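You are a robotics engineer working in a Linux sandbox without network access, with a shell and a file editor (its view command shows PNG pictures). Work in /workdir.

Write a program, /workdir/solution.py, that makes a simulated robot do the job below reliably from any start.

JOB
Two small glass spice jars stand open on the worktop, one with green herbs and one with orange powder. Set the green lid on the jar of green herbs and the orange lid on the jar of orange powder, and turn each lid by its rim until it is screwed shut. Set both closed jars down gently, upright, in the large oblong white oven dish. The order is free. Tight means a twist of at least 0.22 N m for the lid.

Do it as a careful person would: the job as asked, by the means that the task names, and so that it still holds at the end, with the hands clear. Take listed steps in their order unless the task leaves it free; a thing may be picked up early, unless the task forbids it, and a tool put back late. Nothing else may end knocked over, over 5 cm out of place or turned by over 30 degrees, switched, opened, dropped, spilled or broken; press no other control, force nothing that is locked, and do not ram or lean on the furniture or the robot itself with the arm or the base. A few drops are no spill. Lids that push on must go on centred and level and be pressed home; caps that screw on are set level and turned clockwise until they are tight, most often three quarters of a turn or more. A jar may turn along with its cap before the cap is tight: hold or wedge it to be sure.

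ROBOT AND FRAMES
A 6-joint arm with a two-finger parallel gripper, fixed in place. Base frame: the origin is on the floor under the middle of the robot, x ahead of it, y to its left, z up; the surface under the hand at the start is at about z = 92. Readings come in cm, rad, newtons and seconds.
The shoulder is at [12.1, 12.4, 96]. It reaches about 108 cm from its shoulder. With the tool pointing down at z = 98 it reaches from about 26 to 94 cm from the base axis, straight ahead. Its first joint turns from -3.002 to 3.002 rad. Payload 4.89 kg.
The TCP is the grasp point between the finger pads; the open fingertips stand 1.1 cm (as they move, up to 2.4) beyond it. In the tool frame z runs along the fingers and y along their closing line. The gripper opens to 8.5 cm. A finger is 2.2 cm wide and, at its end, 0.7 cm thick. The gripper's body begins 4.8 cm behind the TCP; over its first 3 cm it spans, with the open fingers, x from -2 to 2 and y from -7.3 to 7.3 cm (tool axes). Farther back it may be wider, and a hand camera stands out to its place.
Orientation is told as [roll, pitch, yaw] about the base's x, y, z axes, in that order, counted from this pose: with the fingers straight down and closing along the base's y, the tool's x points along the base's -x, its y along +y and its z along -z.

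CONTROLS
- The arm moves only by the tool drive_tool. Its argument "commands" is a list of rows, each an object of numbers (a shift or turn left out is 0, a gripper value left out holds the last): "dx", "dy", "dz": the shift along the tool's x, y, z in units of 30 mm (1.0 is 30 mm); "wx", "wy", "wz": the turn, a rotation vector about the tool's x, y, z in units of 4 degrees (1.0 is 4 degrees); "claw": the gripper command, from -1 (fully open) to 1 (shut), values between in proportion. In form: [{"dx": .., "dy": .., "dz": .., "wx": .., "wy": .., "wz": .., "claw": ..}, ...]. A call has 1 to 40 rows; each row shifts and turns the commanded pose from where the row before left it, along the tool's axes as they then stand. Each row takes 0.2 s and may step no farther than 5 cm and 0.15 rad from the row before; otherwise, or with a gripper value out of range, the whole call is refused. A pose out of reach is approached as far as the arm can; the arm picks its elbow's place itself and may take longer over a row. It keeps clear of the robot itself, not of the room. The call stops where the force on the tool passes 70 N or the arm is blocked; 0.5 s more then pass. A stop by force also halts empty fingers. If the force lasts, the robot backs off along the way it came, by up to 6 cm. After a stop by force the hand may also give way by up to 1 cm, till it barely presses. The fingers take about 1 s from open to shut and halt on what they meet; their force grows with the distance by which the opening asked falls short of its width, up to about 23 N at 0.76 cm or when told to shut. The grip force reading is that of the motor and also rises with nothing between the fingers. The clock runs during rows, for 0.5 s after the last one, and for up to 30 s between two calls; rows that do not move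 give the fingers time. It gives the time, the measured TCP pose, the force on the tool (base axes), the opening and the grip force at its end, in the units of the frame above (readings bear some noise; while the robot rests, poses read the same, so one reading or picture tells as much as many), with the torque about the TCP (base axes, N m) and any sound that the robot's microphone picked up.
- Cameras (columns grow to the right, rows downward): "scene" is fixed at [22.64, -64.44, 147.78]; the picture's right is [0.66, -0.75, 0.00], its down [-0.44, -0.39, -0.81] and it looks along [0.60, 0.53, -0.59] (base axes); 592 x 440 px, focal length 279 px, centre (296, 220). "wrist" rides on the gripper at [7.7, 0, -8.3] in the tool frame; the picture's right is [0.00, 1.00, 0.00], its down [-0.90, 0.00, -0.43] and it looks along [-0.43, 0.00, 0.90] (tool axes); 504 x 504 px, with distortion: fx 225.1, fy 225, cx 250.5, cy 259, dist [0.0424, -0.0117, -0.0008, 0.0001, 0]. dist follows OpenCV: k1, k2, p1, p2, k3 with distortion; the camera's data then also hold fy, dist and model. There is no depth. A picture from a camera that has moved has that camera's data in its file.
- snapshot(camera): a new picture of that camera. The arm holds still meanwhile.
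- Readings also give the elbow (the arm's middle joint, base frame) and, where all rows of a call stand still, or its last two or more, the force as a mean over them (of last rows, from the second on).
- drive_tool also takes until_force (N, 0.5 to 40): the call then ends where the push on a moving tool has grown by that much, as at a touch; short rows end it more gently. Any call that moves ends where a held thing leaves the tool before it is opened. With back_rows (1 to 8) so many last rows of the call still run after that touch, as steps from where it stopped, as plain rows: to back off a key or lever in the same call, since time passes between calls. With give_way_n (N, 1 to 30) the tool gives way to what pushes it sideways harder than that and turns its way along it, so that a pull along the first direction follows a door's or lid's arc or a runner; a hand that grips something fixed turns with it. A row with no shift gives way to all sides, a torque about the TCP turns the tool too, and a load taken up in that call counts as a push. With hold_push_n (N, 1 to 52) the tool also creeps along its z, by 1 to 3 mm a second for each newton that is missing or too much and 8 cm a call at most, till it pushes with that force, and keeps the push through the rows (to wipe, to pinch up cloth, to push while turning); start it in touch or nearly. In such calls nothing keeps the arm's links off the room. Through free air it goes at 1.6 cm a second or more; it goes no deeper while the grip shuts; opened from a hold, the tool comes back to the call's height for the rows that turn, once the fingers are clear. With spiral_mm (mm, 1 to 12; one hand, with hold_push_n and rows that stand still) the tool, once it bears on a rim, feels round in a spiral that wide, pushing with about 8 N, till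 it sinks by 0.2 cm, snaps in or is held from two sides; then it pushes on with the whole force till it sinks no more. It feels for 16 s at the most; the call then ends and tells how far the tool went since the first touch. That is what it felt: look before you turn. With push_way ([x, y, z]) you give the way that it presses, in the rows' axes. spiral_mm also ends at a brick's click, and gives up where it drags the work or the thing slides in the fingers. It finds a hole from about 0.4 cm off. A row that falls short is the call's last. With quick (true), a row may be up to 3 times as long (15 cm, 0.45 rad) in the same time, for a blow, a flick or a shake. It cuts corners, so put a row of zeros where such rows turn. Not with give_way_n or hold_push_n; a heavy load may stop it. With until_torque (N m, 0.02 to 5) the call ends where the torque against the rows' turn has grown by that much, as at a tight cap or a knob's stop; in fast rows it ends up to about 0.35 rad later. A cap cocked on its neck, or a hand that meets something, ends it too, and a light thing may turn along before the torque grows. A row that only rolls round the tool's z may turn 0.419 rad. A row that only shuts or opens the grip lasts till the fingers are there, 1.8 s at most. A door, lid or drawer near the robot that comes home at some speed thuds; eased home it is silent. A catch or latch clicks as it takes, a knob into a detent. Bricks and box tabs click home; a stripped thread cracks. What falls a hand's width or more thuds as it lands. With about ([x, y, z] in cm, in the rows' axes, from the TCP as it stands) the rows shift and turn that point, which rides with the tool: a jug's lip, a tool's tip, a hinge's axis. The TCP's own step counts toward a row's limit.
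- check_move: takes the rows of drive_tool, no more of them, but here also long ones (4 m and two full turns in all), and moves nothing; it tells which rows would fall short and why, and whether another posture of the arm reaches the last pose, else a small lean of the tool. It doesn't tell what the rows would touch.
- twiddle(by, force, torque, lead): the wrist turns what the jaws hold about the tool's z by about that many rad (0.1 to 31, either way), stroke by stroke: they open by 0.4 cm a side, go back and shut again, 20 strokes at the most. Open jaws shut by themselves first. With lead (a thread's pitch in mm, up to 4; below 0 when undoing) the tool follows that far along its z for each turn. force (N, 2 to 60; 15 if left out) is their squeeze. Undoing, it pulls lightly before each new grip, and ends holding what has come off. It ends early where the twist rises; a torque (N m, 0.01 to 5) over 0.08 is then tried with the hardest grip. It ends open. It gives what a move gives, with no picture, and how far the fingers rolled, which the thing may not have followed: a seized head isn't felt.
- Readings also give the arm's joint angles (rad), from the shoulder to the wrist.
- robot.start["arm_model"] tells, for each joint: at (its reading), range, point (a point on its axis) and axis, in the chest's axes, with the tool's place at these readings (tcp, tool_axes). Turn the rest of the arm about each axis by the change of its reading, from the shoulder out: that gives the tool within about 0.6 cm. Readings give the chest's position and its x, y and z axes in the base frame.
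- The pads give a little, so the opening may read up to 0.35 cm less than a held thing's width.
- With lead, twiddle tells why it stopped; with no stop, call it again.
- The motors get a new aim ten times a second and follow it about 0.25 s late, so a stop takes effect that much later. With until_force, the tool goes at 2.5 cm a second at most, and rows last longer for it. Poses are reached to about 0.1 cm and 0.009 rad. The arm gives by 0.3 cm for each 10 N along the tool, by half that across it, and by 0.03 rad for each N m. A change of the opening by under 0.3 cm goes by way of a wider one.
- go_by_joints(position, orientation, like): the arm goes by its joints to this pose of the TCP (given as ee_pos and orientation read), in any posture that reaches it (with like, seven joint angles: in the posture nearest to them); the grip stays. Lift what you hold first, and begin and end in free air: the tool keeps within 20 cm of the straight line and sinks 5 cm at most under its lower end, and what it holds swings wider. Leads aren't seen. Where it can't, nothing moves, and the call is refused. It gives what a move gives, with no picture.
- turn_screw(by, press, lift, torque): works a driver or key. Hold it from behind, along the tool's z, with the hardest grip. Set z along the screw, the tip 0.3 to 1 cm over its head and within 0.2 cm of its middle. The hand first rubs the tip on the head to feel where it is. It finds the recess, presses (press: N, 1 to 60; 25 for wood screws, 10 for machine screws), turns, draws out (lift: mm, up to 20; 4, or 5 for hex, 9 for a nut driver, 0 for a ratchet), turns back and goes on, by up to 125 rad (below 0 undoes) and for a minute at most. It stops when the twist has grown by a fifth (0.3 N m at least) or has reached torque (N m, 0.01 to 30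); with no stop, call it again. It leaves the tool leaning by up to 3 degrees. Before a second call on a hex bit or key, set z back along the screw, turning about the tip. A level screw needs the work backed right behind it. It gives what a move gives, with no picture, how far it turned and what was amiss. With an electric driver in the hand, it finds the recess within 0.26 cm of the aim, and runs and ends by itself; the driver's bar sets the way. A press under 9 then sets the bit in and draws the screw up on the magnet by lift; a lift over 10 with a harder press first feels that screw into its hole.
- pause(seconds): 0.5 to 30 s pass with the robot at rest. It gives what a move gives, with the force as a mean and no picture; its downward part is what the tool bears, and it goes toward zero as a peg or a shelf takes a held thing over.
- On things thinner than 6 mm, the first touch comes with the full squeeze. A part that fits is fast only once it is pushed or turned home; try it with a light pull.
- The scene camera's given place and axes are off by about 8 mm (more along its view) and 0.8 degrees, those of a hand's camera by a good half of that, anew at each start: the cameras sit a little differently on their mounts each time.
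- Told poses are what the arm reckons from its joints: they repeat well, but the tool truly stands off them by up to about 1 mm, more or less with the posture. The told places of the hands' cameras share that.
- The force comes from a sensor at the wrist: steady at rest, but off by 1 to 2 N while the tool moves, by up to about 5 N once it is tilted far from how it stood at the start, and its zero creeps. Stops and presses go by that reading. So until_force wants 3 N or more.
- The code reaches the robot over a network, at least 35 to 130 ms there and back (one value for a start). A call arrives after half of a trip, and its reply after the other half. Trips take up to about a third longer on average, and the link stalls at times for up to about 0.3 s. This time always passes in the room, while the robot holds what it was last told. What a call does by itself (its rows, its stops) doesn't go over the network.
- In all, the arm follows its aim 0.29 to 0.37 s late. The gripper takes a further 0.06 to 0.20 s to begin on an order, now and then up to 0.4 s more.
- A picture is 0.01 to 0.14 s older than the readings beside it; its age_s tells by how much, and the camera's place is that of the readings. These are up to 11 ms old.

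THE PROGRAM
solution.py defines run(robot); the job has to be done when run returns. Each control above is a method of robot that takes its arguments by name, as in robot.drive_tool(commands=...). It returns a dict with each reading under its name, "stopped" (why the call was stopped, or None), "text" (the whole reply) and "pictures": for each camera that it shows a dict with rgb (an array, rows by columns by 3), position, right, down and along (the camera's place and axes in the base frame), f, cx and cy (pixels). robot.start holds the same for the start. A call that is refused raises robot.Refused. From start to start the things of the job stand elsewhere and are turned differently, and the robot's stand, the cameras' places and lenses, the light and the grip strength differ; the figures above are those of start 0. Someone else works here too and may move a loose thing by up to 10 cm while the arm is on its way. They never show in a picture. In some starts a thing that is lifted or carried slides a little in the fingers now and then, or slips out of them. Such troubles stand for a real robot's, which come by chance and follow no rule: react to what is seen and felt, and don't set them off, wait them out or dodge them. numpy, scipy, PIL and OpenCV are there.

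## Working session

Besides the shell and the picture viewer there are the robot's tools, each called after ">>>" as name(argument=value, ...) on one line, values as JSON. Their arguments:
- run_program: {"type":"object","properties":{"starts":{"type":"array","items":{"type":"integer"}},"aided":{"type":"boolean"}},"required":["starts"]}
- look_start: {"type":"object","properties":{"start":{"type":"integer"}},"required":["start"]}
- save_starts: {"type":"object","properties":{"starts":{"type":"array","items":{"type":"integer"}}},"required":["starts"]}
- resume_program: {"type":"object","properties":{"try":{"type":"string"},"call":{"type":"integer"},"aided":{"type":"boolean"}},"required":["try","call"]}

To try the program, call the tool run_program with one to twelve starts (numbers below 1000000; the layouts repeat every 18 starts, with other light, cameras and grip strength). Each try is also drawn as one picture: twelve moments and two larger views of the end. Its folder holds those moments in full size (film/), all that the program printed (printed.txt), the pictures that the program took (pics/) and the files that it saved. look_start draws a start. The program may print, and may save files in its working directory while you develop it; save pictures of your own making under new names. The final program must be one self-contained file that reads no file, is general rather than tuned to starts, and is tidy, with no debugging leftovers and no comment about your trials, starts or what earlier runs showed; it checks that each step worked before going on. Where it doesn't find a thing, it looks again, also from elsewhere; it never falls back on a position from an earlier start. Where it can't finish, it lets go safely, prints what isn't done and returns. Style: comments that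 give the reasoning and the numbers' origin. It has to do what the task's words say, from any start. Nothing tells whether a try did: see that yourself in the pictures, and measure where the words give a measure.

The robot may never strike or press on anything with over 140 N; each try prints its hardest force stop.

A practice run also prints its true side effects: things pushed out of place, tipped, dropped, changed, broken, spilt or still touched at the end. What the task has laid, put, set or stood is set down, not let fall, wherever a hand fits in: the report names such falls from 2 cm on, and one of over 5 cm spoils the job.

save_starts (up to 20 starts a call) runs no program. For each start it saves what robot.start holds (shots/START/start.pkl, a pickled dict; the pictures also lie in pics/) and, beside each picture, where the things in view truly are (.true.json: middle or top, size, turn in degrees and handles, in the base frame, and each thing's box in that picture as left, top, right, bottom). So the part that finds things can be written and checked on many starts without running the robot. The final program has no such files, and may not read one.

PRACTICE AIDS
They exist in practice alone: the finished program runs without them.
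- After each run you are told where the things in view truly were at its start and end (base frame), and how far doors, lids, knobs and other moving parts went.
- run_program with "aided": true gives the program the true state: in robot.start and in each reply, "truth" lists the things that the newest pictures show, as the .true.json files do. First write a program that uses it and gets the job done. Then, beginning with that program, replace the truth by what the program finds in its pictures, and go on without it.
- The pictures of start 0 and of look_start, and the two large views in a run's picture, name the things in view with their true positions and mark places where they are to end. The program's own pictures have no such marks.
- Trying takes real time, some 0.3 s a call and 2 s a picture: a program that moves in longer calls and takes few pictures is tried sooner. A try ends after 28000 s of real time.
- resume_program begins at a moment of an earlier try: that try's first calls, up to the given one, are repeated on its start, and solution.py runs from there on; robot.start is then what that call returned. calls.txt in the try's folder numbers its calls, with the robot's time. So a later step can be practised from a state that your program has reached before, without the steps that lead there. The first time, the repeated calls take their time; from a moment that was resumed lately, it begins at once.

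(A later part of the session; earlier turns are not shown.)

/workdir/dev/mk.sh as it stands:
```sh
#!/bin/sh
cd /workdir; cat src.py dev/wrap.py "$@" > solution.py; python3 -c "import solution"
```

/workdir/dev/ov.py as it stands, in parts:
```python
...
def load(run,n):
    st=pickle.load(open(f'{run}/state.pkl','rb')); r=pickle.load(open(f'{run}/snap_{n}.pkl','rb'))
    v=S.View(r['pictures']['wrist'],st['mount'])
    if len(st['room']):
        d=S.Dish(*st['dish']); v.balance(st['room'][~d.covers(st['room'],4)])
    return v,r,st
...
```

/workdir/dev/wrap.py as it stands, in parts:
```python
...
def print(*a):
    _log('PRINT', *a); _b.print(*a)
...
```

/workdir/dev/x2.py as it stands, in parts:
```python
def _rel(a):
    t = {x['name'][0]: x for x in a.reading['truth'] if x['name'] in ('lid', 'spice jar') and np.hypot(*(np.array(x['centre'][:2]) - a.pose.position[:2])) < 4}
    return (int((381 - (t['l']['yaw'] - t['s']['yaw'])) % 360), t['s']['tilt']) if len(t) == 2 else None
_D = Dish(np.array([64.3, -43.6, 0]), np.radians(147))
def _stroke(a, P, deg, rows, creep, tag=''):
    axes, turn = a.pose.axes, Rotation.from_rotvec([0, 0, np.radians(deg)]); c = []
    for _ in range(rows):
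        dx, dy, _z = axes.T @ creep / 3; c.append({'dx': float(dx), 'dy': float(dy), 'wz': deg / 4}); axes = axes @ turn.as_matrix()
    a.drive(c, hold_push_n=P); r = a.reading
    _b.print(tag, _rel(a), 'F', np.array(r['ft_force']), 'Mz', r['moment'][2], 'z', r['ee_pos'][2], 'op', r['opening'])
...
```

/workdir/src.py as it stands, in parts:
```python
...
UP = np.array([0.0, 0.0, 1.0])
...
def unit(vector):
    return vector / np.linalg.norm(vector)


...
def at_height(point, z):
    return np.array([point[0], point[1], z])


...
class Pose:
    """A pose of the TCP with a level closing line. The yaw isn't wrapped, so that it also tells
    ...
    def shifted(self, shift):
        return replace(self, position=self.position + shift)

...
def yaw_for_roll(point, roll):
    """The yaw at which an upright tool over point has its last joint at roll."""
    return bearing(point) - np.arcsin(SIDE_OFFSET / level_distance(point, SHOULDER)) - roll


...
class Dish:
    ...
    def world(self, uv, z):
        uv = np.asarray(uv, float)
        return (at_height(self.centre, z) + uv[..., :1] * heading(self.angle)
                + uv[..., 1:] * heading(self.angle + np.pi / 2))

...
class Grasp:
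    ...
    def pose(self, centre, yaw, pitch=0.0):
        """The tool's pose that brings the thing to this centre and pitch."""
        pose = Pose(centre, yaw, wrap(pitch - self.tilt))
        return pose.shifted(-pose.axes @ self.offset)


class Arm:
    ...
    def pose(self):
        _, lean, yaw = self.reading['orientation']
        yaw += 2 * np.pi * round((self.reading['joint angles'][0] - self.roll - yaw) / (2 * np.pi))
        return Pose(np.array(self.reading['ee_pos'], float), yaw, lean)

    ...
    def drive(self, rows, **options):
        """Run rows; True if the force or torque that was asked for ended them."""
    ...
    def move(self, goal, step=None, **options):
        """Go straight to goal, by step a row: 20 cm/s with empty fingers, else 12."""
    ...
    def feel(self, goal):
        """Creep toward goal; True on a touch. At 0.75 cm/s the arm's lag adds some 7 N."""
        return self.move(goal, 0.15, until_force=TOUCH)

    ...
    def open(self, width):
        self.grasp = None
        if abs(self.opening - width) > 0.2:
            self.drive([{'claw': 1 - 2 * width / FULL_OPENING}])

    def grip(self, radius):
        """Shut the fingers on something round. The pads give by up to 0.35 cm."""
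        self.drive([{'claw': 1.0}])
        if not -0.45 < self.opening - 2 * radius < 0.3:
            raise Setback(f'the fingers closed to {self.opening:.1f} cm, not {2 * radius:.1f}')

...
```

```bash
cd /workdir && for r in 016 017 018 019 020; do echo == $r; cut -c1-230 runs/${r}_start36/log.txt | grep -E '^ *#' | tail -22; done 2>/dev/null | head -130
```

```text
== 016
 #1 1 t 146.9 71.53 -32.61 107.23 o -0.004 -0.01 -0.662 F -0.2 -0.5 -0.5 M 0.08 -0.03 0.0 op 2.85 0.0 j6 0.017  s 71.5 -32.6 97.0 161.0 0 l 71.5 -32.6 101.5 -74.0 0
 #2 1 t 147.8 71.54 -32.61 105.44 o 0.005 -0.002 -0.662 F 0.1 -0.3 -0.2 M 0.05 -0.02 -0.01 op 2.85 0.0 j6 0.014  s 71.5 -32.6 97.0 161.0 0 l 71.5 -32.6 101.5 -74.0 0
 #3 13 until_f=4.00 t 150.0 71.57 -32.62 104.72 o 0.003 -0.002 -0.662 F 0.1 -0.4 0.8 M 0.05 -0.01 0.0 op 2.85 0.1 j6 0.016 STOP8: force on tool c s 71.5 -32.6 97.0 161.0 0 l 71.5 -32.6 101.5 -74.0 0
 #4 5 hold_pu=45.00 t 151.8 71.52 -32.65 104.6 o 0.007 -0.014 -0.661 F -2.4 1.1 43.0 M 0.29 0.06 0.0 op 3.13 7.8 j6 0.014  s 71.5 -32.6 97.0 161.0 0 l 71.5 -32.6 101.4 -74.0 0
 #5 3 hold_pu=45.00 t 153.2 71.55 -32.62 104.6 o 0.002 -0.014 -0.679 F -1.2 2.0 44.6 M 0.33 0.17 0.13 op 3.16 8.4 j6 0.033  s 71.5 -32.6 97.0 160.0 0 l 71.5 -32.6 101.4 -75.0 0
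 #6 3 hold_pu=45.00 t 154.5 71.55 -32.64 104.59 o 0.005 -0.01 -0.703 F -1.8 0.7 45.4 M 0.32 0.08 0.09 op 3.16 7.8 j6 0.056  s 71.5 -32.6 97.0 159.0 0 l 71.5 -32.6 101.4 -76.0 0
 #7 3 hold_pu=45.00 t 155.8 71.56 -32.63 104.6 o 0.002 -0.016 -0.726 F -1.5 1.5 45.1 M 0.39 0.13 0.12 op 3.16 8.2 j6 0.08  s 71.5 -32.6 97.0 158.0 0 l 71.5 -32.6 101.4 -78.0 0
 #8 3 hold_pu=45.00 t 157.2 71.56 -32.66 104.6 o 0.005 -0.011 -0.752 F -2.2 0.6 43.6 M 0.32 0.0 0.1 op 3.13 8.0 j6 0.105  s 71.5 -32.6 97.0 157.0 0 l 71.6 -32.6 101.4 -79.0 0
 #9 3 hold_pu=45.00 t 158.5 71.57 -32.64 104.59 o 0.004 -0.014 -0.775 F -1.4 1.2 45.0 M 0.44 0.14 0.11 op 3.16 8.2 j6 0.129  s 71.6 -32.6 97.0 156.0 0 l 71.6 -32.6 101.4 -80.0 0
 #10 3 hold_pu=45.00 t 159.9 71.56 -32.66 104.59 o 0.005 -0.014 -0.799 F -2.7 1.2 45.0 M 0.46 0.02 0.15 op 3.16 8.5 j6 0.152  s 71.6 -32.6 97.0 155.0 0 l 71.6 -32.6 101.4 -82.0 0
 #11 3 hold_pu=45.00 t 161.4 71.56 -32.67 104.59 o 0.009 -0.014 -0.826 F -2.3 1.3 45.2 M 0.44 0.1 0.12 op 3.16 8.6 j6 0.176  s 71.6 -32.6 97.0 154.0 0 l 71.6 -32.6 101.4 -83.0 0
 #12 3 hold_pu=45.00 t 162.7 71.58 -32.65 104.61 o 0.005 -0.012 -0.848 F -1.6 1.2 44.4 M 0.41 0.02 0.1 op 3.16 8.2 j6 0.202  s 71.6 -32.6 97.0 153.0 0 l 71.6 -32.6 101.4 -85.0 0
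 #13 3 hold_pu=45.00 t 164.0 71.57 -32.67 104.61 o 0.009 -0.014 -0.875 F -2.3 0.8 46.7 M 0.5 0.03 0.15 op 3.16 8.7 j6 0.227  s 71.6 -32.6 97.0 151.0 0 l 71.6 -32.6 101.4 -86.0 0
 #14 3 hold_pu=45.00 t 165.3 71.55 -32.67 104.61 o 0.009 -0.016 -0.9 F -2.1 0.7 44.2 M 0.44 0.04 0.15 op 3.16 8.4 j6 0.253  s 71.6 -32.6 97.0 150.0 0 l 71.6 -32.6 101.4 -88.0 0
 #15 3 hold_pu=45.00 t 166.7 71.59 -32.66 104.6 o 0.005 -0.014 -0.925 F -2.2 1.1 46.0 M 0.42 0.02 0.1 op 3.19 9.0 j6 0.279  s 71.6 -32.6 97.0 149.0 0 l 71.6 -32.6 101.4 -89.0 0
 #16 3 hold_pu=45.00 t 168.0 71.55 -32.69 104.6 o 0.012 -0.011 -0.95 F -1.5 0.5 44.9 M 0.38 0.04 0.1 op 3.16 8.4 j6 0.3  s 71.6 -32.6 97.0 148.0 0 l 71.6 -32.6 101.4 -90.0 0
 #17 3 hold_pu=45.00 t 169.4 71.56 -32.68 104.61 o 0.01 -0.016 -0.974 F -2.8 1.6 44.3 M 0.37 0.0 0.1 op 3.16 8.2 j6 0.326  s 71.6 -32.6 97.0 146.0 0 l 71.6 -32.6 101.4 -92.0 0
 #18 3 hold_pu=45.00 t 170.7 71.57 -32.67 104.61 o 0.009 -0.014 -0.998 F -2.0 1.0 44.6 M 0.39 -0.01 0.11 op 3.16 8.2 j6 0.351  s 71.6 -32.6 97.0 145.0 0 l 71.6 -32.6 101.4 -93.0 0
 #19 3 hold_pu=45.00 t 172.0 71.55 -32.7 104.59 o 0.014 -0.01 -1.021 F -2.0 0.4 45.9 M 0.43 0.02 0.11 op 3.19 9.0 j6 0.372  s 71.6 -32.6 97.0 144.0 0 l 71.6 -32.6 101.4 -94.0 0
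 #20 3 hold_pu=45.00 t 173.4 71.56 -32.69 104.6 o 0.012 -0.01 -1.046 F -2.1 0.6 46.5 M 0.42 -0.02 0.11 op 3.19 8.9 j6 0.398  s 71.6 -32.6 97.0 143.0 0 l 71.6 -32.6 101.4 -96.0 0
== 017
 #8 1 t 99.5 75.17 -2.37 104.71 o -0.011 -0.003 0.831 F -0.4 -0.5 5.0 M 0.09 0.1 -0.01 op 2.88 0.5 j6 -1.059  s 75.2 -2.4 97.0 -168.0 0 l 75.2 -2.4 101.5 -38.0 0
 #9 8 hold_pu=52.00 t 101.8 75.15 -2.33 104.54 o -0.028 -0.009 0.831 F -6.6 2.3 51.8 M 0.0 0.37 -0.01 op 3.44 14.1 j6 -1.058  s 75.3 -2.4 97.0 -168.0 1 l 75.3 -2.5 101.5 -38.0 1
 #10 40 hold_pu=52.00 until_t=0.16 t 104.4 75.28 -2.32 104.81 o -0.028 -0.01 0.796 F -2.5 -0.2 6.2 M 0.19 0.14 0.01 op 2.57 1.5 j6 -1.021 STOP8: torque grew by  s 75.4 -2.4 97.0 -170.0 1 l 75.4 -2.4 101.5 -40.0 1
 #11 1 t 105.3 75.31 -2.36 104.77 o -0.028 -0.01 0.796 F -2.3 -0.3 6.4 M 0.11 0.14 0.01 op 2.79 2.0 j6 -1.023  s 75.3 -2.4 97.0 -170.0 0 l 75.3 -2.4 101.5 -40.0 0
 #12 8 hold_pu=52.00 t 107.7 75.29 -2.33 104.5 o -0.045 -0.014 0.796 F -7.2 3.2 51.8 M -0.1 0.28 -0.03 op 3.63 17.2 j6 -1.019  s 75.4 -2.5 97.0 -170.0 1 l 75.5 -2.6 101.5 -40.0 1
 #13 40 hold_pu=52.00 until_t=0.20 t 118.4 75.53 -2.3 104.74 o -0.051 -0.028 0.593 F -2.0 0.1 8.4 M 0.17 0.15 -0.02 op 2.76 1.4 j6 -0.815 STOP31: torque grew by s 75.7 -2.5 97.0 178.0 0 l 75.7 -2.5 101.5 -51.0 0
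 #14 1 t 120.0 75.55 -2.35 104.73 o -0.047 -0.028 0.594 F -1.4 -0.6 7.7 M 0.22 0.1 0.01 op 2.85 0.8 j6 -0.817  s 75.7 -2.5 97.0 178.0 0 l 75.7 -2.5 101.5 -51.0 0
 #15 8 hold_pu=52.00 t 122.3 75.67 -2.46 104.37 o -0.084 -0.03 0.591 F -5.1 -0.7 49.8 M -0.65 0.02 -0.05 op 3.91 16.7 j6 -0.808  s 75.9 -2.8 97.1 178.0 4 l 76.1 -3.0 101.5 -51.0 4
 #16 40 hold_pu=52.00 until_t=0.22 t 137.9 75.99 -2.63 99.7 o -0.023 -0.051 0.321 F -4.0 -0.4 53.4 M 0.84 0.5 0.07 op 8.8 0.0 j6 -0.552  s 75.6 -2.3 97.0 167.0 2 l 75.6 -2.2 101.5 -64.0 2
 #17 1 t 138.8 75.99 -2.63 99.7 o -0.023 -0.051 0.32 F -4.3 -0.4 53.3 M 0.83 0.48 0.05 op 8.8 0.1 j6 -0.552  s 75.6 -2.3 97.0 167.0 2 l 75.6 -2.2 101.5 -64.0 2
 #18 8 hold_pu=52.00 t 141.1 76.04 -2.57 99.71 o -0.023 -0.051 0.32 F -4.5 -0.5 52.9 M 0.84 0.49 0.05 op 8.8 0.0 j6 -0.55  s 75.6 -2.3 97.0 167.0 2 l 75.6 -2.1 101.5 -64.0 3
 #19 40 hold_pu=52.00 until_t=0.24 t 154.3 75.99 -2.61 99.7 o -0.007 -0.063 0.04 F -5.3 -0.6 52.1 M 0.94 0.31 0.08 op 8.77 0.1 j6 -0.272  s 75.6 -2.2 97.0 153.0 2 l 75.7 -2.0 101.5 -78.0 3
 #20 1 t 155.2 75.99 -2.61 99.7 o -0.007 -0.063 0.04 F -4.9 -0.7 51.7 M 0.95 0.28 0.08 op 8.77 0.1 j6 -0.272  s 75.6 -2.2 97.0 153.0 2 l 75.7 -2.0 101.5 -78.0 3
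 #21 8 hold_pu=52.00 t 157.6 76.0 -2.62 99.7 o -0.007 -0.063 0.04 F -5.1 -0.9 51.7 M 0.95 0.24 0.07 op 8.77 0.0 j6 -0.272  s 75.6 -2.2 97.0 153.0 2 l 75.7 -2.0 101.5 -78.0 2
 #22 40 hold_pu=52.00 until_t=0.28 t 170.7 75.96 -2.45 99.67 o 0.017 -0.075 -0.239 F -6.0 1.7 51.6 M 0.93 0.08 0.13 op 8.77 0.1 j6 0.005  s 75.6 -2.0 97.0 139.0 2 l 75.8 -1.9 101.5 -92.0 3
 #23 1 t 171.6 75.97 -2.45 99.67 o 0.018 -0.075 -0.241 F -5.8 1.6 51.9 M 0.94 0.07 0.08 op 8.77 0.1 j6 0.007  s 75.7 -2.0 97.0 139.0 2 l 75.8 -1.9 101.5 -92.0 3
 #24 8 hold_pu=52.00 t 173.9 75.98 -2.48 99.67 o 0.018 -0.075 -0.241 F -5.8 1.4 51.7 M 0.95 0.08 0.09 op 8.77 0.1 j6 0.007  s 75.7 -2.0 97.0 139.0 2 l 75.8 -1.9 101.5 -92.0 2
 #25 40 hold_pu=52.00 until_t=0.32 t 187.1 76.04 -2.38 99.65 o 0.037 -0.072 -0.52 F -4.9 2.8 51.0 M 1.02 -0.15 0.1 op 8.77 0.0 j6 0.29  s 75.8 -1.9 97.0 125.0 2 l 76.0 -1.8 101.5 -107.0 2
 #26 1 t 188.0 76.04 -2.39 99.64 o 0.037 -0.072 -0.521 F -4.9 3.0 51.2 M 0.97 -0.15 0.09 op 8.77 0.0 j6 0.29  s 75.9 -1.9 97.0 125.0 2 l 76.0 -1.8 101.5 -107.0 2
 #27 8 hold_pu=52.00 t 190.4 76.04 -2.42 99.64 o 0.037 -0.072 -0.521 F -5.3 3.6 53.2 M 0.94 -0.16 0.08 op 8.77 0.1 j6 0.288  s 75.9 -1.9 97.0 125.0 2 l 76.0 -1.8 101.5 -107.0 2
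 #28 40 hold_pu=52.00 until_t=0.36 t 201.9 76.11 -2.4 99.59 o 0.056 -0.066 -0.794 F -3.6 6.5 52.4 M 0.74 -0.34 0.11 op 8.77 0.0 j6 0.564  s 76.1 -1.8 97.0 112.0 2 l 76.2 -1.8 101.5 -121.0 2
 #29 1 t 202.8 76.11 -2.41 99.59 o 0.056 -0.066 -0.796 F -3.7 5.8 52.3 M 0.8 -0.35 0.09 op 8.77 0.1 j6 0.564  s 76.1 -1.8 97.0 112.0 2 l 76.2 -1.8 101.5 -121.0 2
== 018
 #1 1 t 94.5 75.11 -2.35 107.21 o 0.003 -0.001 -2.683 F -0.1 -0.4 -0.4 M 0.07 -0.03 -0.02 op 6.73 0.1 j6 2.456  s 75.1 -2.4 97.0 164.0 0 l 75.1 -2.4 101.5 -67.0 0
 #2 5 t 96.2 75.15 -2.37 103.2 o -0.005 -0.005 -2.683 F 0.4 -0.4 0.0 M 0.04 0.04 0.0 op 6.73 0.0 j6 2.454  s 75.1 -2.4 97.0 164.0 0 l 75.1 -2.4 101.5 -67.0 0
 #3 1 t 97.7 75.14 -2.37 103.22 o -0.005 -0.005 -2.683 F 0.2 -0.3 0.1 M 0.02 0.0 0.0 op 3.91 21.6 j6 2.454  s 75.1 -2.4 97.0 164.0 0 l 75.1 -2.4 101.5 -67.0 0
 #4 2 t 98.8 75.12 -2.35 110.89 o 0.002 -0.003 -2.683 F 0.3 -0.7 -2.1 M 0.1 0.04 -0.01 op 3.91 21.5 j6 2.456  s 75.2 -2.4 104.7 164.0 0 l 75.1 -2.4 109.1 -67.0 0
 #5 14 t 102.4 52.64 -43.28 111.03 o -0.004 -0.002 -1.059 F -0.3 0.0 -2.1 M -0.03 -0.04 0.0 op 3.91 21.8 j6 0.101  s 52.7 -43.4 104.8 -103.0 0 l 52.7 -43.4 109.3 26.0 0
 #6 7 t 104.5 52.71 -43.18 104.15 o 0.003 0.002 -1.059 F -0.2 -0.6 -1.7 M 0.1 -0.04 0.0 op 3.91 21.3 j6 0.101  s 52.8 -43.2 97.9 -103.0 1 l 52.7 -43.2 102.4 26.0 1
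 #7 21 until_f=4.00 t 108.2 50.94 -43.53 104.22 o 0.009 0.0 -1.059 F 1.7 0.1 -1.3 M 0.17 -0.2 0.01 op 3.91 22.5 j6 0.072 STOP16: force on tool  s 51.0 -43.5 98.0 -103.0 1 l 51.0 -43.6 102.5 26.0 1
 #8 7 until_f=4.00 t 109.5 50.95 -43.52 104.04 o 0.007 0.005 -1.06 F 1.8 1.2 -1.5 M 0.3 -0.21 -0.01 op 3.91 21.7 j6 0.072 STOP3: force on tool c s 51.1 -43.5 97.8 -103.0 1 l 51.0 -43.6 102.3 26.0 1
 #9 4 hold_pu=26.00 t 111.0 51.02 -43.46 103.82 o 0.002 -0.002 -1.059 F 4.3 4.4 22.5 M 0.39 -0.27 -0.02 op 3.91 21.8 j6 0.075  s 51.1 -43.5 97.6 -103.0 1 l 51.1 -43.5 102.1 26.0 1
 #10 3 hold_pu=26.00 t 112.4 51.07 -43.63 103.83 o 0.009 -0.015 -1.262 F 7.1 1.0 23.0 M 0.18 -0.59 0.16 op 3.91 21.7 j6 0.276  s 51.2 -43.7 97.6 -114.0 1 l 51.1 -43.7 102.1 14.0 1
 #11 3 hold_pu=26.00 t 113.7 50.84 -43.68 103.8 o 0.014 -0.012 -1.477 F 5.7 -0.8 24.7 M 0.08 -0.51 0.16 op 3.97 22.4 j6 0.485  s 51.1 -43.8 97.7 -125.0 3 l 50.9 -43.8 102.1 2.0 3
 #12 3 hold_pu=26.00 t 115.0 50.66 -43.72 103.76 o 0.012 -0.009 -1.682 F 6.5 -0.6 22.9 M 0.08 -0.42 0.24 op 4.0 21.6 j6 0.691  s 51.1 -43.9 97.7 -136.0 5 l 50.7 -43.8 102.1 -9.0 5
 #13 3 hold_pu=26.00 t 116.4 50.53 -43.75 103.73 o 0.017 -0.009 -1.89 F 5.8 -0.5 22.0 M -0.06 -0.54 0.11 op 4.03 21.7 j6 0.895  s 51.1 -44.0 97.7 -146.0 7 l 50.6 -43.8 102.2 -20.0 7
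 #14 3 hold_pu=26.00 t 117.7 50.35 -43.81 103.68 o 0.018 -0.004 -2.103 F 4.9 -0.3 24.4 M -0.12 -0.4 0.17 op 4.09 22.2 j6 1.105  s 51.0 -44.0 97.8 -158.0 8 l 50.4 -43.8 102.2 -32.0 8
 #15 3 hold_pu=26.00 t 119.1 50.13 -43.89 103.62 o 0.021 -0.005 -2.313 F 2.6 -0.9 22.8 M -0.05 -0.37 0.15 op 4.09 22.1 j6 1.314  s 50.9 -44.1 97.8 -170.0 10 l 50.2 -43.9 102.2 -45.0 10
== 019
 #1 1 t 94.5 75.08 -2.34 107.46 o 0.004 -0.002 -2.683 F 0.0 -0.5 -0.5 M 0.07 -0.02 -0.02 op 6.73 0.0 j6 2.456  s 75.1 -2.4 97.0 164.0 0 l 75.1 -2.4 101.5 -67.0 0
 #2 4 t 96.0 75.15 -2.37 103.52 o -0.005 -0.005 -2.683 F 0.3 -0.3 -0.3 M 0.03 0.02 -0.01 op 6.73 0.0 j6 2.454  s 75.1 -2.4 97.0 164.0 0 l 75.1 -2.4 101.5 -67.0 0
 #3 1 t 98.2 75.15 -2.38 103.51 o -0.005 -0.005 -2.683 F 0.2 0.0 -0.6 M 0.01 0.01 0.0 op 3.91 21.4 j6 2.454  s 75.1 -2.4 97.0 164.0 0 l 75.1 -2.4 101.5 -67.0 0
 #4 1 t 99.1 75.17 -2.37 104.5 o 0.004 -0.002 -2.682 F 0.3 -0.6 -2.4 M 0.08 0.04 -0.02 op 3.91 20.9 j6 2.456  s 75.2 -2.4 98.0 164.0 1 l 75.2 -2.4 102.5 -67.0 1
 #5 21 t 104.0 72.21 -31.45 104.4 o 0.005 0.005 -0.18 F -0.3 -0.3 -2.0 M 0.04 -0.04 0.0 op 3.91 21.5 j6 -0.449  s 72.3 -31.4 97.9 -52.0 1 l 72.3 -31.5 102.4 76.0 1
 #6 1 t 105.0 72.17 -31.45 103.84 o 0.002 -0.004 -0.171 F -0.1 -0.4 -1.4 M 0.06 -0.02 0.0 op 3.91 21.8 j6 -0.457  s 72.3 -31.5 97.3 -52.0 0 l 72.3 -31.5 101.8 77.0 0
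 #7 21 until_f=4.00 t 108.2 71.41 -32.54 103.8 o 0.001 -0.005 -0.167 F 0.5 0.9 -1.7 M 0.14 -0.08 0.0 op 3.91 21.3 j6 -0.48 STOP13: force on tool  s 71.5 -32.6 97.3 -52.0 1 l 71.5 -32.6 101.8 77.0 0
 #8 7 until_f=4.00 t 109.8 71.4 -32.55 103.52 o 0.001 -0.004 -0.167 F 0.8 -0.5 0.4 M 0.19 -0.01 -0.02 op 3.91 21.5 j6 -0.48 STOP5: force on tool c s 71.5 -32.6 97.0 -52.0 1 l 71.5 -32.6 101.5 77.0 0
 #9 4 hold_pu=27.00 t 111.3 71.39 -32.54 103.49 o 0.0 -0.012 -0.168 F 1.0 2.6 24.6 M 0.24 0.06 -0.01 op 3.91 21.7 j6 -0.48  s 71.5 -32.6 97.0 -52.0 0 l 71.5 -32.6 101.5 77.0 0
 #10 4 hold_pu=27.00 t 112.8 71.51 -32.73 103.51 o 0.0 -0.019 -0.445 F 6.5 5.0 25.4 M 0.18 -0.25 0.14 op 3.91 21.7 j6 -0.204  s 71.6 -32.8 97.0 -66.0 0 l 71.6 -32.8 101.5 61.0 0
 #11 4 hold_pu=27.00 t 114.4 71.3 -33.12 103.51 o 0.011 -0.026 -0.724 F 8.6 4.8 26.4 M 0.17 -0.16 0.16 op 3.91 22.4 j6 0.068  s 71.5 -33.2 97.0 -82.0 1 l 71.4 -33.2 101.5 45.0 1
 #12 4 hold_pu=27.00 t 115.9 71.05 -33.52 103.52 o 0.021 -0.021 -1.002 F 10.2 3.0 25.9 M 0.15 -0.34 0.09 op 3.91 21.6 j6 0.339  s 71.3 -33.6 97.0 -98.0 2 l 71.2 -33.6 101.5 29.0 2
 #13 4 hold_pu=27.00 t 117.5 70.82 -33.81 103.54 o 0.028 -0.019 -1.281 F 8.5 3.2 25.7 M 0.14 -0.43 0.14 op 3.91 21.7 j6 0.611  s 71.1 -33.9 97.0 -114.0 2 l 70.9 -33.9 101.5 13.0 2
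== 020
 #1 1 t 94.5 75.11 -2.35 107.21 o 0.003 -0.001 -2.683 F -0.1 -0.4 -0.4 M 0.07 -0.03 -0.02 op 6.73 0.1 j6 2.456  s 75.1 -2.4 97.0 164.0 0 l 75.1 -2.4 101.5 -67.0 0
 #2 5 t 96.2 75.15 -2.37 103.2 o -0.005 -0.005 -2.683 F 0.4 -0.4 0.0 M 0.04 0.04 0.0 op 6.73 0.0 j6 2.454  s 75.1 -2.4 97.0 164.0 0 l 75.1 -2.4 101.5 -67.0 0
 #3 1 t 97.7 75.14 -2.37 103.22 o -0.005 -0.005 -2.683 F 0.2 -0.3 0.1 M 0.02 0.0 0.0 op 3.91 21.6 j6 2.454  s 75.1 -2.4 97.0 164.0 0 l 75.1 -2.4 101.5 -67.0 0
 #4 1 t 98.7 75.13 -2.36 104.12 o 0.003 -0.002 -2.683 F 0.1 0.0 -1.7 M -0.01 0.02 -0.03 op 3.91 21.5 j6 2.456  s 75.2 -2.4 97.9 164.0 0 l 75.1 -2.4 102.4 -67.0 0
 #5 35 t 106.4 72.2 -31.44 104.18 o 0.002 0.0 1.423 F 0.0 0.3 -1.6 M -0.04 -0.02 0.0 op 3.91 21.8 j6 -2.049  s 72.2 -31.5 98.0 39.0 0 l 72.2 -31.5 102.5 168.0 0
 #6 1 t 107.3 72.23 -31.45 103.5 o 0.002 0.0 1.421 F 0.1 0.1 -1.8 M 0.0 0.0 0.0 op 3.91 22.1 j6 -2.047  s 72.2 -31.4 97.3 39.0 0 l 72.3 -31.4 101.8 168.0 0
 #7 21 until_f=4.00 t 110.5 71.48 -32.63 103.47 o 0.0 -0.002 1.424 F 0.5 1.0 -1.0 M 0.04 -0.07 0.0 op 3.91 21.5 j6 -2.07 STOP13: force on tool  s 71.5 -32.6 97.3 40.0 0 l 71.5 -32.6 101.7 168.0 0
 #8 7 until_f=4.00 t 112.2 71.48 -32.6 103.2 o 0.0 0.0 1.424 F 0.1 -0.2 -0.3 M 0.03 -0.08 -0.02 op 3.91 21.0 j6 -2.07 STOP6: force on tool c s 71.5 -32.6 97.0 40.0 0 l 71.5 -32.6 101.5 168.0 0
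 #9 4 hold_pu=26.00 t 113.8 71.46 -32.58 103.18 o -0.005 0.003 1.424 F -0.8 0.0 24.5 M 0.28 0.15 0.01 op 3.91 21.5 j6 -2.07  s 71.5 -32.6 97.0 39.0 0 l 71.5 -32.6 101.5 168.0 0
 #10 6 hold_pu=26.00 t 115.7 71.52 -32.64 103.19 o -0.014 -0.005 0.595 F 3.4 1.2 26.0 M 0.18 0.18 0.2 op 3.91 21.7 j6 -1.241  s 71.6 -32.7 97.0 -4.0 0 l 71.6 -32.7 101.5 121.0 0
 #11 6 hold_pu=26.00 t 117.7 71.49 -32.8 103.15 o -0.005 -0.015 -0.242 F 4.0 0.7 23.3 M -0.09 -0.06 0.24 op 3.91 21.9 j6 -0.407  s 71.6 -32.9 97.0 -51.0 0 l 71.6 -32.9 101.5 73.0 0
 #12 6 hold_pu=26.00 t 119.6 71.46 -32.89 103.13 o 0.01 -0.018 -1.082 F 5.5 1.3 24.6 M 0.0 -0.15 0.23 op 3.91 21.5 j6 0.431  s 71.6 -33.0 97.0 -99.0 0 l 71.5 -33.0 101.5 25.0 0
 #13 6 hold_pu=26.00 t 121.5 71.31 -32.97 103.08 o 0.017 -0.005 -1.917 F 1.8 1.4 25.1 M 0.12 0.07 0.24 op 3.91 22.1 j6 1.265  s 71.3 -33.1 97.0 -146.0 0 l 71.3 -33.1 101.5 -22.0 0
 #14 6 hold_pu=26.00 t 123.5 71.24 -33.09 103.08 o 0.012 0.009 -2.758 F 1.4 0.5 25.1 M 0.14 0.06 0.17 op 3.91 22.1 j6 2.103  s 71.2 -33.2 97.0 166.0 0 l 71.2 -33.2 101.5 -70.0 0
```

View /workdir/start0/pics/000_scene.png

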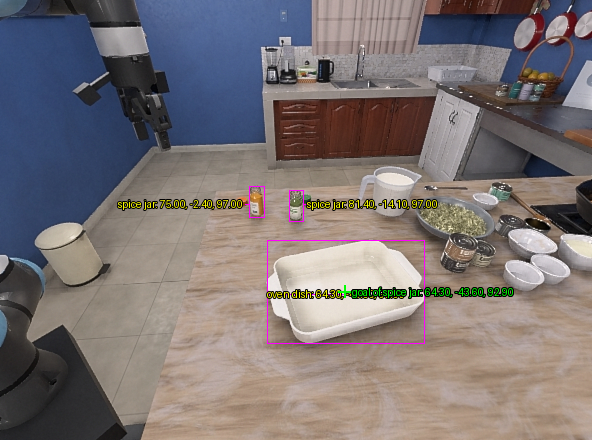

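```bash
cd /workdir && ls shots | head -40; ls runs/015_start36 | head -20; python3 - <<'E'
import json,glob
for s in range(18):
    fs=glob.glob(f'shots/{s}/**/*scene*.true.json',recursive=True)
    if not fs: continue
    t=json.load(open(fs[0]))
    t=t if isinstance(t,list) else t.get('things',t)
    print(s,[ (x['name'],[round(v) for v in x.get('centre',x.get('top'))]) for x in t if x['name'] not in('lid','spice jar')])
E
```

```text
0
1
10
11
12
13
14
15
16
17
2
3
4
5
6
7
8
9
calls.txt
film
film.png
log.txt
pics
printed.txt
snap_1.pkl
snap_10.pkl
snap_11.pkl
snap_12.pkl
snap_13.pkl
snap_14.pkl
snap_15.pkl
snap_16.pkl
snap_17.pkl
snap_18.pkl
snap_19.pkl
snap_2.pkl
snap_20.pkl
snap_21.pkl
0 [('oven dish', [64, -44, 95])]
1 [('oven dish', [49, -28, 95])]
2 [('oven dish', [52, -35, 95])]
3 [('oven dish', [52, -51, 95])]
4 [('oven dish', [55, -30, 95])]
5 [('oven dish', [51, -21, 95])]
6 [('oven dish', [43, -39, 95])]
7 [('oven dish', [56, -43, 95])]
8 [('oven dish', [38, -36, 95])]
9 [('oven dish', [41, -30, 95])]
10 [('oven dish', [40, -41, 95])]
11 [('oven dish', [67, -44, 95])]
12 [('oven dish', [64, -49, 95])]
13 [('oven dish', [53, -55, 95])]
14 [('oven dish', [64, -44, 95])]
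15 [('oven dish', [58, -47, 95])]
16 [('oven dish', [54, -38, 95])]
17 [('oven dish', [54, -45, 95])]
```

```bash
cd /workdir && cat > dev/x5.py <<'E'

def _fine(a):
    a.drive([{}] * 4, hold_push_n=2); a.move(a.pose.shifted(1.0 * UP)); v = []
    s = -1 if a.roll > 0 else 1
    for k in range(12):
        a.drive([{'wz': s * 1.31}]); v.append(_rel(a)[0])
    _b.print('FINE', np.mean(v).round(2), 'Mz0', a.reading['moment'][2])
def _base(robot, z=103.2, touch=True):
    a = Arm(robot); p = np.array([75.12, -2.38, z]); y0 = yaw_for_roll(p, -2.6)
    a.move(Pose(p + 4 * UP, a.pose.yaw)); a.move(Pose(p + 4 * UP, y0)); a.move(Pose(p, y0), 1); a.grip(1.95)
    d = unit(_D.world([0, 1], 0) - _D.centre)
    if not touch: return a, d
    a.move(a.pose.shifted(UP))
    spot = _D.world([0, -14.5], z + 1); y = yaw_for_roll(spot, -2.7)
    a.move(Pose(spot, y)); a.move(Pose(at_height(spot, z + .3), y), 1); a.feel(a.pose.shifted(3 * d))
    a.feel(a.pose.shifted(-1 * UP)); _b.print(_rel(a)); return a, d
def _run(robot):
    a, d = _base(robot, touch=TOUCHD)
    a.drive([{}] * 4, hold_push_n=P_)
    for k in range(N_): _stroke(a, P_, DEG_, ROWS_, CREEP_ * d)
    _fine(a)
E
cat > dev/px.sh <<'E'
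#!/bin/sh
cd /workdir; echo "$1" > dev/p.py; sh dev/mk.sh dev/x2.py dev/x5.py dev/p.py
E
sh dev/px.sh "TOUCHD=True;P_=26;N_=3;DEG_=20;ROWS_=5;CREEP_=0.05"
```

```text
(no output)
```

>>> resume_program(try="015_start36", call=51, aided=true)

```text
start 36: the program ran to its end; ended at 140 s after 28 calls; force stops 0; side effects: spice jar/cap is still touched; picture: runs/021_start36/film.png
truly, at the start (base frame, cm): spice jar middle [81.4, -14.1, 97.0], turned -74.0 degrees; spice jar middle [75.0, -2.4, 97.0], turned -159.0 degrees; oven dish middle [64.3, -43.6, 95.0], turned 147.0 degrees
truly, at the end (base frame, cm): spice jar middle [81.4, -14.1, 97.0], turned -74.0 degrees; spice jar middle [71.1, -33.1, 97.9], turned -86.0 degrees; oven dish middle [63.8, -44.0, 95.0], turned 148.0 degrees; lid middle [71.1, -33.2, 102.4], turned 39.0 degrees; lid middle [91.9, -9.9, 92.9], turned -45.0 degrees; sweet pepper tuna can ring pull middle [91.6, -60.4, 100.4], turned to -0.0 degrees (shut 0.0, open 95.0); sweet pepper tuna can lid middle [92.4, -60.7, 100.2], turned -51.0 degrees; ring-pull sweet pepper tuna can middle [92.4, -60.7, 98.4], turned -51.0 degrees; measuring jug middle [105.5, -33.2, 98.3], turned -51.0 degrees; ring-pull hot pepper tuna can middle [92.4, -60.7, 94.1], turned -47.0 degrees; unsalted corn tuna can ring pull middle [98.0, -64.6, 96.1], turned to -0.0 degrees (shut 0.0, open 95.0); unsalted corn tuna can lid middle [98.8, -64.9, 95.9], turned -49.0 degrees; ring-pull unsalted corn tuna can middle [98.8, -64.9, 94.1], turned -49.0 degrees; grey bowl middle [108.4, -54.7, 94.8], turned -45.0 degrees
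truly, parts that move: sweet pepper tuna can ring pull turns from 0 (shut) to 95 (open) degrees: -0 at the start, -0 to -0 on the way, -0 at the end; unsalted corn tuna can ring pull turns from 0 (shut) to 95 (open) degrees: -0 at the start, -0 to -0 on the way, -0 at the end
(252, 0)
 (256, 0) F [ 1.6  2.5 23.9] Mz 0.18 z 103.13 op 3.88
 (256, 1) F [ 1.7  0.8 24. ] Mz 0.14 z 103.1 op 3.88
 (256, 0) F [ 3.   2.1 24.2] Mz 0.25 z 103.08 op 3.88
FINE 256.33 Mz0 0.0
```

```bash
cd /workdir && sh dev/px.sh "TOUCHD=True;P_=30;N_=3;DEG_=12;ROWS_=8;CREEP_=0.03"
```

```text
(no output)
```

>>> resume_program(try="015_start36", call=51, aided=true)

```text
start 36: the program ran to its end; ended at 141 s after 28 calls; force stops 0; side effects: spice jar/cap is still touched; picture: runs/022_start36/film.png
truly, at the start (base frame, cm): spice jar middle [81.4, -14.1, 97.0], turned -74.0 degrees; spice jar middle [75.0, -2.4, 97.0], turned -159.0 degrees; oven dish middle [64.3, -43.6, 95.0], turned 147.0 degrees
truly, at the end (base frame, cm): spice jar middle [81.4, -14.1, 97.0], turned -74.0 degrees; spice jar middle [71.1, -33.1, 97.9], turned -70.0 degrees; oven dish middle [63.8, -44.0, 95.0], turned 148.0 degrees; lid middle [71.2, -33.1, 102.3], turned 52.0 degrees; lid middle [91.9, -9.9, 92.9], turned -45.0 degrees; sweet pepper tuna can ring pull middle [91.6, -60.4, 100.4], turned to -0.0 degrees (shut 0.0, open 95.0); sweet pepper tuna can lid middle [92.4, -60.7, 100.2], turned -51.0 degrees; ring-pull sweet pepper tuna can middle [92.4, -60.7, 98.4], turned -51.0 degrees; measuring jug middle [105.5, -33.2, 98.3], turned -51.0 degrees; ring-pull hot pepper tuna can middle [92.4, -60.7, 94.1], turned -47.0 degrees; unsalted corn tuna can ring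 pull middle [98.0, -64.6, 96.1], turned to -0.0 degrees (shut 0.0, open 95.0); unsalted corn tuna can lid middle [98.8, -64.9, 95.9], turned -49.0 degrees; ring-pull unsalted corn tuna can middle [98.8, -64.9, 94.1], turned -49.0 degrees; grey bowl middle [108.4, -54.7, 94.8], turned -45.0 degrees
truly, parts that move: sweet pepper tuna can ring pull turns from 0 (shut) to 95 (open) degrees: -0 at the start, -0 to -0 on the way, -0 at the end; unsalted corn tuna can ring pull turns from 0 (shut) to 95 (open) degrees: -0 at the start, -0 to -0 on the way, -0 at the end
(252, 0)
 (259, 0) F [ 4.3  1.2 27.4] Mz 0.25 z 103.07 op 3.88
 (259, 0) F [ 3.2  2.5 29.4] Mz 0.21 z 102.99 op 3.88
 (259, 0) F [ 2.9  2.7 29.3] Mz 0.18 z 102.91 op 3.88
FINE 258.75 Mz0 -0.04
```

```bash
cd /workdir && sh dev/px.sh "TOUCHD=False;P_=28;N_=3;DEG_=23;ROWS_=4;CREEP_=0.0"
```

```text
(no output)
```

>>> resume_program(try="015_start36", call=51, aided=true)

```text
start 36: the program ran to its end; ended at 128 s after 23 calls; force stops 0; side effects: spice jar/cap is still touched; picture: runs/023_start36/film.png
truly, at the start (base frame, cm): spice jar middle [81.4, -14.1, 97.0], turned -74.0 degrees; spice jar middle [75.0, -2.4, 97.0], turned -159.0 degrees; oven dish middle [64.3, -43.6, 95.0], turned 147.0 degrees
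truly, at the end (base frame, cm): spice jar middle [81.4, -14.1, 97.0], turned -74.0 degrees; spice jar middle [75.2, -2.4, 97.9], turned -39.0 degrees; oven dish middle [64.3, -43.6, 95.0], turned 147.0 degrees; lid middle [75.2, -2.4, 102.3], turned 84.0 degrees; lid middle [91.9, -9.9, 92.9], turned -45.0 degrees; measuring jug middle [105.5, -33.2, 98.3], turned -51.0 degrees
 (258, 0) F [ 0.6 -1.4 24.2] Mz 0.18 z 102.95 op 3.88
 (258, 0) F [ 0.4 -1.  24.4] Mz 0.2 z 102.78 op 3.88
 (258, 0) F [ 0.5 -0.8 24.8] Mz 0.17 z 102.47 op 3.88
FINE 258.0 Mz0 0.0
```

```bash
cd /workdir && cat > dev/x6.py <<'E'

def _regrip(a, z, back=True):
    a.drive([{}] * 4, hold_push_n=2); a.open(5.5)
    p = [t for t in a.reading['truth'] if t['name']=='lid' and np.hypot(*(np.array(t['centre'][:2]) - a.pose.position[:2])) < 3][0]['centre']
    p = at_height(np.array(p), z); a.move(Pose(p, yaw_for_roll(p, -2.0))); a.grip(1.95)
def _run(robot):
    a, d = _base(robot, touch=False)
    for P, deg, rows in PLAN:
        a.drive([{}] * 4, hold_push_n=P); _b.print('pushed', P, a.reading['ft_force'][2], a.reading['ee_pos'][2], end=' ')
        _stroke(a, P, deg, rows, 0 * d, f'{deg}x{rows}')
        _regrip(a, 103.2)
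    _fine(a)
E
cat > dev/py.sh <<'E'
#!/bin/sh
cd /workdir; echo "$1" > dev/p.py; sh dev/mk.sh dev/x2.py dev/x5.py dev/x6.py dev/p.py
E
sh dev/py.sh "PLAN=[(22,23,3),(24,23,3),(26,23,3),(28,23,3),(30,23,3),(32,23,3),(34,23,3),(36,23,3),(40,23,3)]"
```

```text
(no output)
```

>>> resume_program(try="015_start36", call=51, aided=true)

```text
start 36: the program ran to its end; ended at 216 s after 73 calls; force stops 0; side effects: spice jar/cap is still touched; picture: runs/024_start36/film.png
truly, at the start (base frame, cm): spice jar middle [81.4, -14.1, 97.0], turned -74.0 degrees; spice jar middle [75.0, -2.4, 97.0], turned -159.0 degrees; oven dish middle [64.3, -43.6, 95.0], turned 147.0 degrees
truly, at the end (base frame, cm): spice jar middle [81.4, -14.1, 97.0], turned -74.0 degrees; spice jar middle [75.4, -2.6, 97.8], turned -104.0 degrees; oven dish middle [64.3, -43.6, 95.0], turned 147.0 degrees; lid middle [75.4, -2.6, 102.2], turned 17.0 degrees; lid middle [91.9, -9.9, 92.9], turned -45.0 degrees; measuring jug middle [105.5, -33.2, 98.3], turned -51.0 degrees
pushed 22 21.5 103.17 23x3 (258, 0) F [-1.  -1.6 23.2] Mz 0.19 z 103.12 op 3.88
pushed 24 22.4 103.2 23x3 (257, 0) F [-1.  -0.3 21.2] Mz 0.17 z 103.09 op 3.88
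pushed 26 25.1 103.2 23x3 (258, 0) F [-1.3 -0.2 23.4] Mz 0.17 z 103.1 op 3.88
pushed 28 27.0 103.13 23x3 (258, 0) F [-2.4 -1.1 21.8] Mz 0.17 z 102.71 op 3.88
pushed 30 28.6 103.15 23x3 (258, 0) F [-0.3 -0.6 26.3] Mz 0.19 z 102.96 op 3.88
pushed 32 30.8 103.13 23x3 (259, 0) F [-1.   0.6 24.9] Mz 0.17 z 102.47 op 3.88
pushed 34 31.6 103.13 23x3 (260, 0) F [-1.5 -0.3 25.7] Mz 0.19 z 102.45 op 3.91
pushed 36 28.2 102.86 23x3 (261, 0) F [-0.7 -0.7 30.9] Mz 0.22 z 102.34 op 3.84
pushed 40 28.4 102.85 23x3 (260, 0) F [-0.7 -0.9 24.3] Mz 0.15 z 101.62 op 3.84
FINE 260.58 Mz0 -0.01
```

```bash
cd /workdir && sh dev/py.sh "PLAN=[(28,3,6),(28,6,5),(28,10,4),(28,14,4),(28,18,4),(28,23,4),(28,23,4),(28,23,4)]"
```

```text
(no output)
```

>>> resume_program(try="015_start36", call=51, aided=true)

```text
start 36: the program ran to its end; ended at 207 s after 67 calls; force stops 0; side effects: spice jar/cap is still touched; picture: runs/025_start36/film.png
truly, at the start (base frame, cm): spice jar middle [81.4, -14.1, 97.0], turned -74.0 degrees; spice jar middle [75.0, -2.4, 97.0], turned -159.0 degrees; oven dish middle [64.3, -43.6, 95.0], turned 147.0 degrees
truly, at the end (base frame, cm): spice jar middle [81.4, -14.1, 97.0], turned -74.0 degrees; spice jar middle [75.3, -2.9, 97.8], turned -26.0 degrees; oven dish middle [64.3, -43.6, 95.0], turned 147.0 degrees; lid middle [75.3, -2.9, 102.3], turned 101.0 degrees; lid middle [91.9, -9.9, 92.9], turned -45.0 degrees; measuring jug middle [105.5, -33.2, 98.3], turned -51.0 degrees
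pushed 28 27.2 103.15 3x6 (254, 0) F [ 0.7 -1.1 28.8] Mz 0.18 z 103.15 op 3.88
pushed 28 26.2 102.97 6x5 (254, 0) F [ 0.  -0.9 26.1] Mz 0.18 z 102.96 op 3.88
pushed 28 27.0 103.2 10x4 (254, 0) F [ 0.  -0.6 26.6] Mz 0.18 z 103.16 op 3.91
pushed 28 26.6 103.17 14x4 (254, 0) F [-0.4 -1.2 26.3] Mz 0.19 z 103.12 op 3.88
pushed 28 27.4 103.01 18x4 (254, 0) F [-0.1 -1.6 26.5] Mz 0.2 z 102.98 op 3.88
pushed 28 26.8 103.17 23x4 (254, 0) F [ 0.2 -1.  26.9] Mz 0.1 z 103.12 op 3.88
pushed 28 27.0 103.09 23x4 (255, 0) F [-0.4 -0.6 26.8] Mz 0.2 z 102.99 op 3.91
pushed 28 26.6 103.16 23x4 (255, 0) F [-0.9 -1.2 26.3] Mz 0.09 z 103.13 op 3.84
FINE 254.08 Mz0 0.0
```

```bash
cd /workdir && cat > dev/x7.py <<'E'

def _run(robot):
    a, d = _base(robot, touch=False)
    for P, deg, ut in PLAN:
        _regrip(a, 103.2)
        a.drive([{}] * 4, hold_push_n=28)
        a.drive([{'wz': -2.5}] * 4, hold_push_n=28); u = _rel(a)
        a.drive([{}] * 4, hold_push_n=P)
        t = a.reading['time']; j = a.roll
        a.drive([{'wz': deg / 4}] * int(115 / deg), hold_push_n=P, **({'until_torque': ut} if ut else {}))
        _b.print(P, deg, ut, 'from', u[0], 'to', _rel(a), 'Mz', a.reading['moment'][2], 'dt', round(a.reading['time'] - t, 1), 'turn', round(np.degrees(a.roll - j)), 'z', a.reading['ee_pos'][2])
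E
cat > dev/pz.sh <<'E'
#!/bin/sh
cd /workdir; echo "$1" > dev/p.py; sh dev/mk.sh dev/x2.py dev/x5.py dev/x6.py dev/x7.py dev/p.py
E
sh dev/pz.sh "PLAN=[(22,5,0),(22,5,0),(22,14,0),(22,14,0),(22,14,0.1),(22,14,0.1),(22,23,0),(22,23,0),(22,23,0),(22,23,0.1),(28,23,0),(28,23,0),(28,14,0),(28,14,0)]"
```

```text
(no output)
```

>>> resume_program(try="015_start36", call=51, aided=true)

```text
start 36: the program ran to its end; ended at 309 s after 117 calls; force stops 0; side effects: spice jar/cap is still touched; picture: runs/026_start36/film.png
truly, at the start (base frame, cm): spice jar middle [81.4, -14.1, 97.0], turned -74.0 degrees; spice jar middle [75.0, -2.4, 97.0], turned -159.0 degrees; oven dish middle [64.3, -43.6, 95.0], turned 147.0 degrees
truly, at the end (base frame, cm): spice jar middle [81.4, -14.1, 97.0], turned -74.0 degrees; spice jar middle [76.6, -3.0, 97.0], turned -173.0 degrees; oven dish middle [64.3, -43.6, 95.0], turned 147.0 degrees; lid middle [76.6, -3.0, 101.5], turned -47.0 degrees; lid middle [91.9, -9.9, 92.9], turned -45.0 degrees; measuring jug middle [105.5, -33.2, 98.3], turned -51.0 degrees
22 5 0 from 252 to (252, 0) Mz 0.12 dt 5.3 turn 115 z 102.84
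22 5 0 from 234 to (251, 0) Mz 0.17 dt 5.4 turn 114 z 103.12
22 14 0 from 224 to (254, 0) Mz 0.13 dt 2.3 turn 112 z 103.16
22 14 0 from 254 to (254, 0) Mz 0.16 dt 2.4 turn 112 z 103.04
22 14 0.1 from 254 to (254, 0) Mz -0.01 dt 0.9 turn 2 z 103.09
22 14 0.1 from 254 to (253, 0) Mz -0.01 dt 0.9 turn 2 z 103.16
22 23 0 from 254 to (254, 0) Mz 0.15 dt 1.9 turn 114 z 103.11
22 23 0 from 254 to (254, 0) Mz 0.15 dt 1.9 turn 114 z 103.14
22 23 0 from 254 to (254, 0) Mz 0.17 dt 1.8 turn 114 z 103.16
22 23 0.1 from 253 to (254, 0) Mz 0.0 dt 0.9 turn 3 z 103.14
28 23 0 from 254 to (254, 0) Mz 0.11 dt 2.2 turn 115 z 103.14
28 23 0 from 254 to (254, 0) Mz 0.18 dt 1.9 turn 115 z 102.87
28 14 0 from 254 to (254, 0) Mz 0.2 dt 2.4 turn 111 z 102.99
28 14 0 from 254 to (255, 0) Mz 0.21 dt 2.3 turn 111 z 103.12
```

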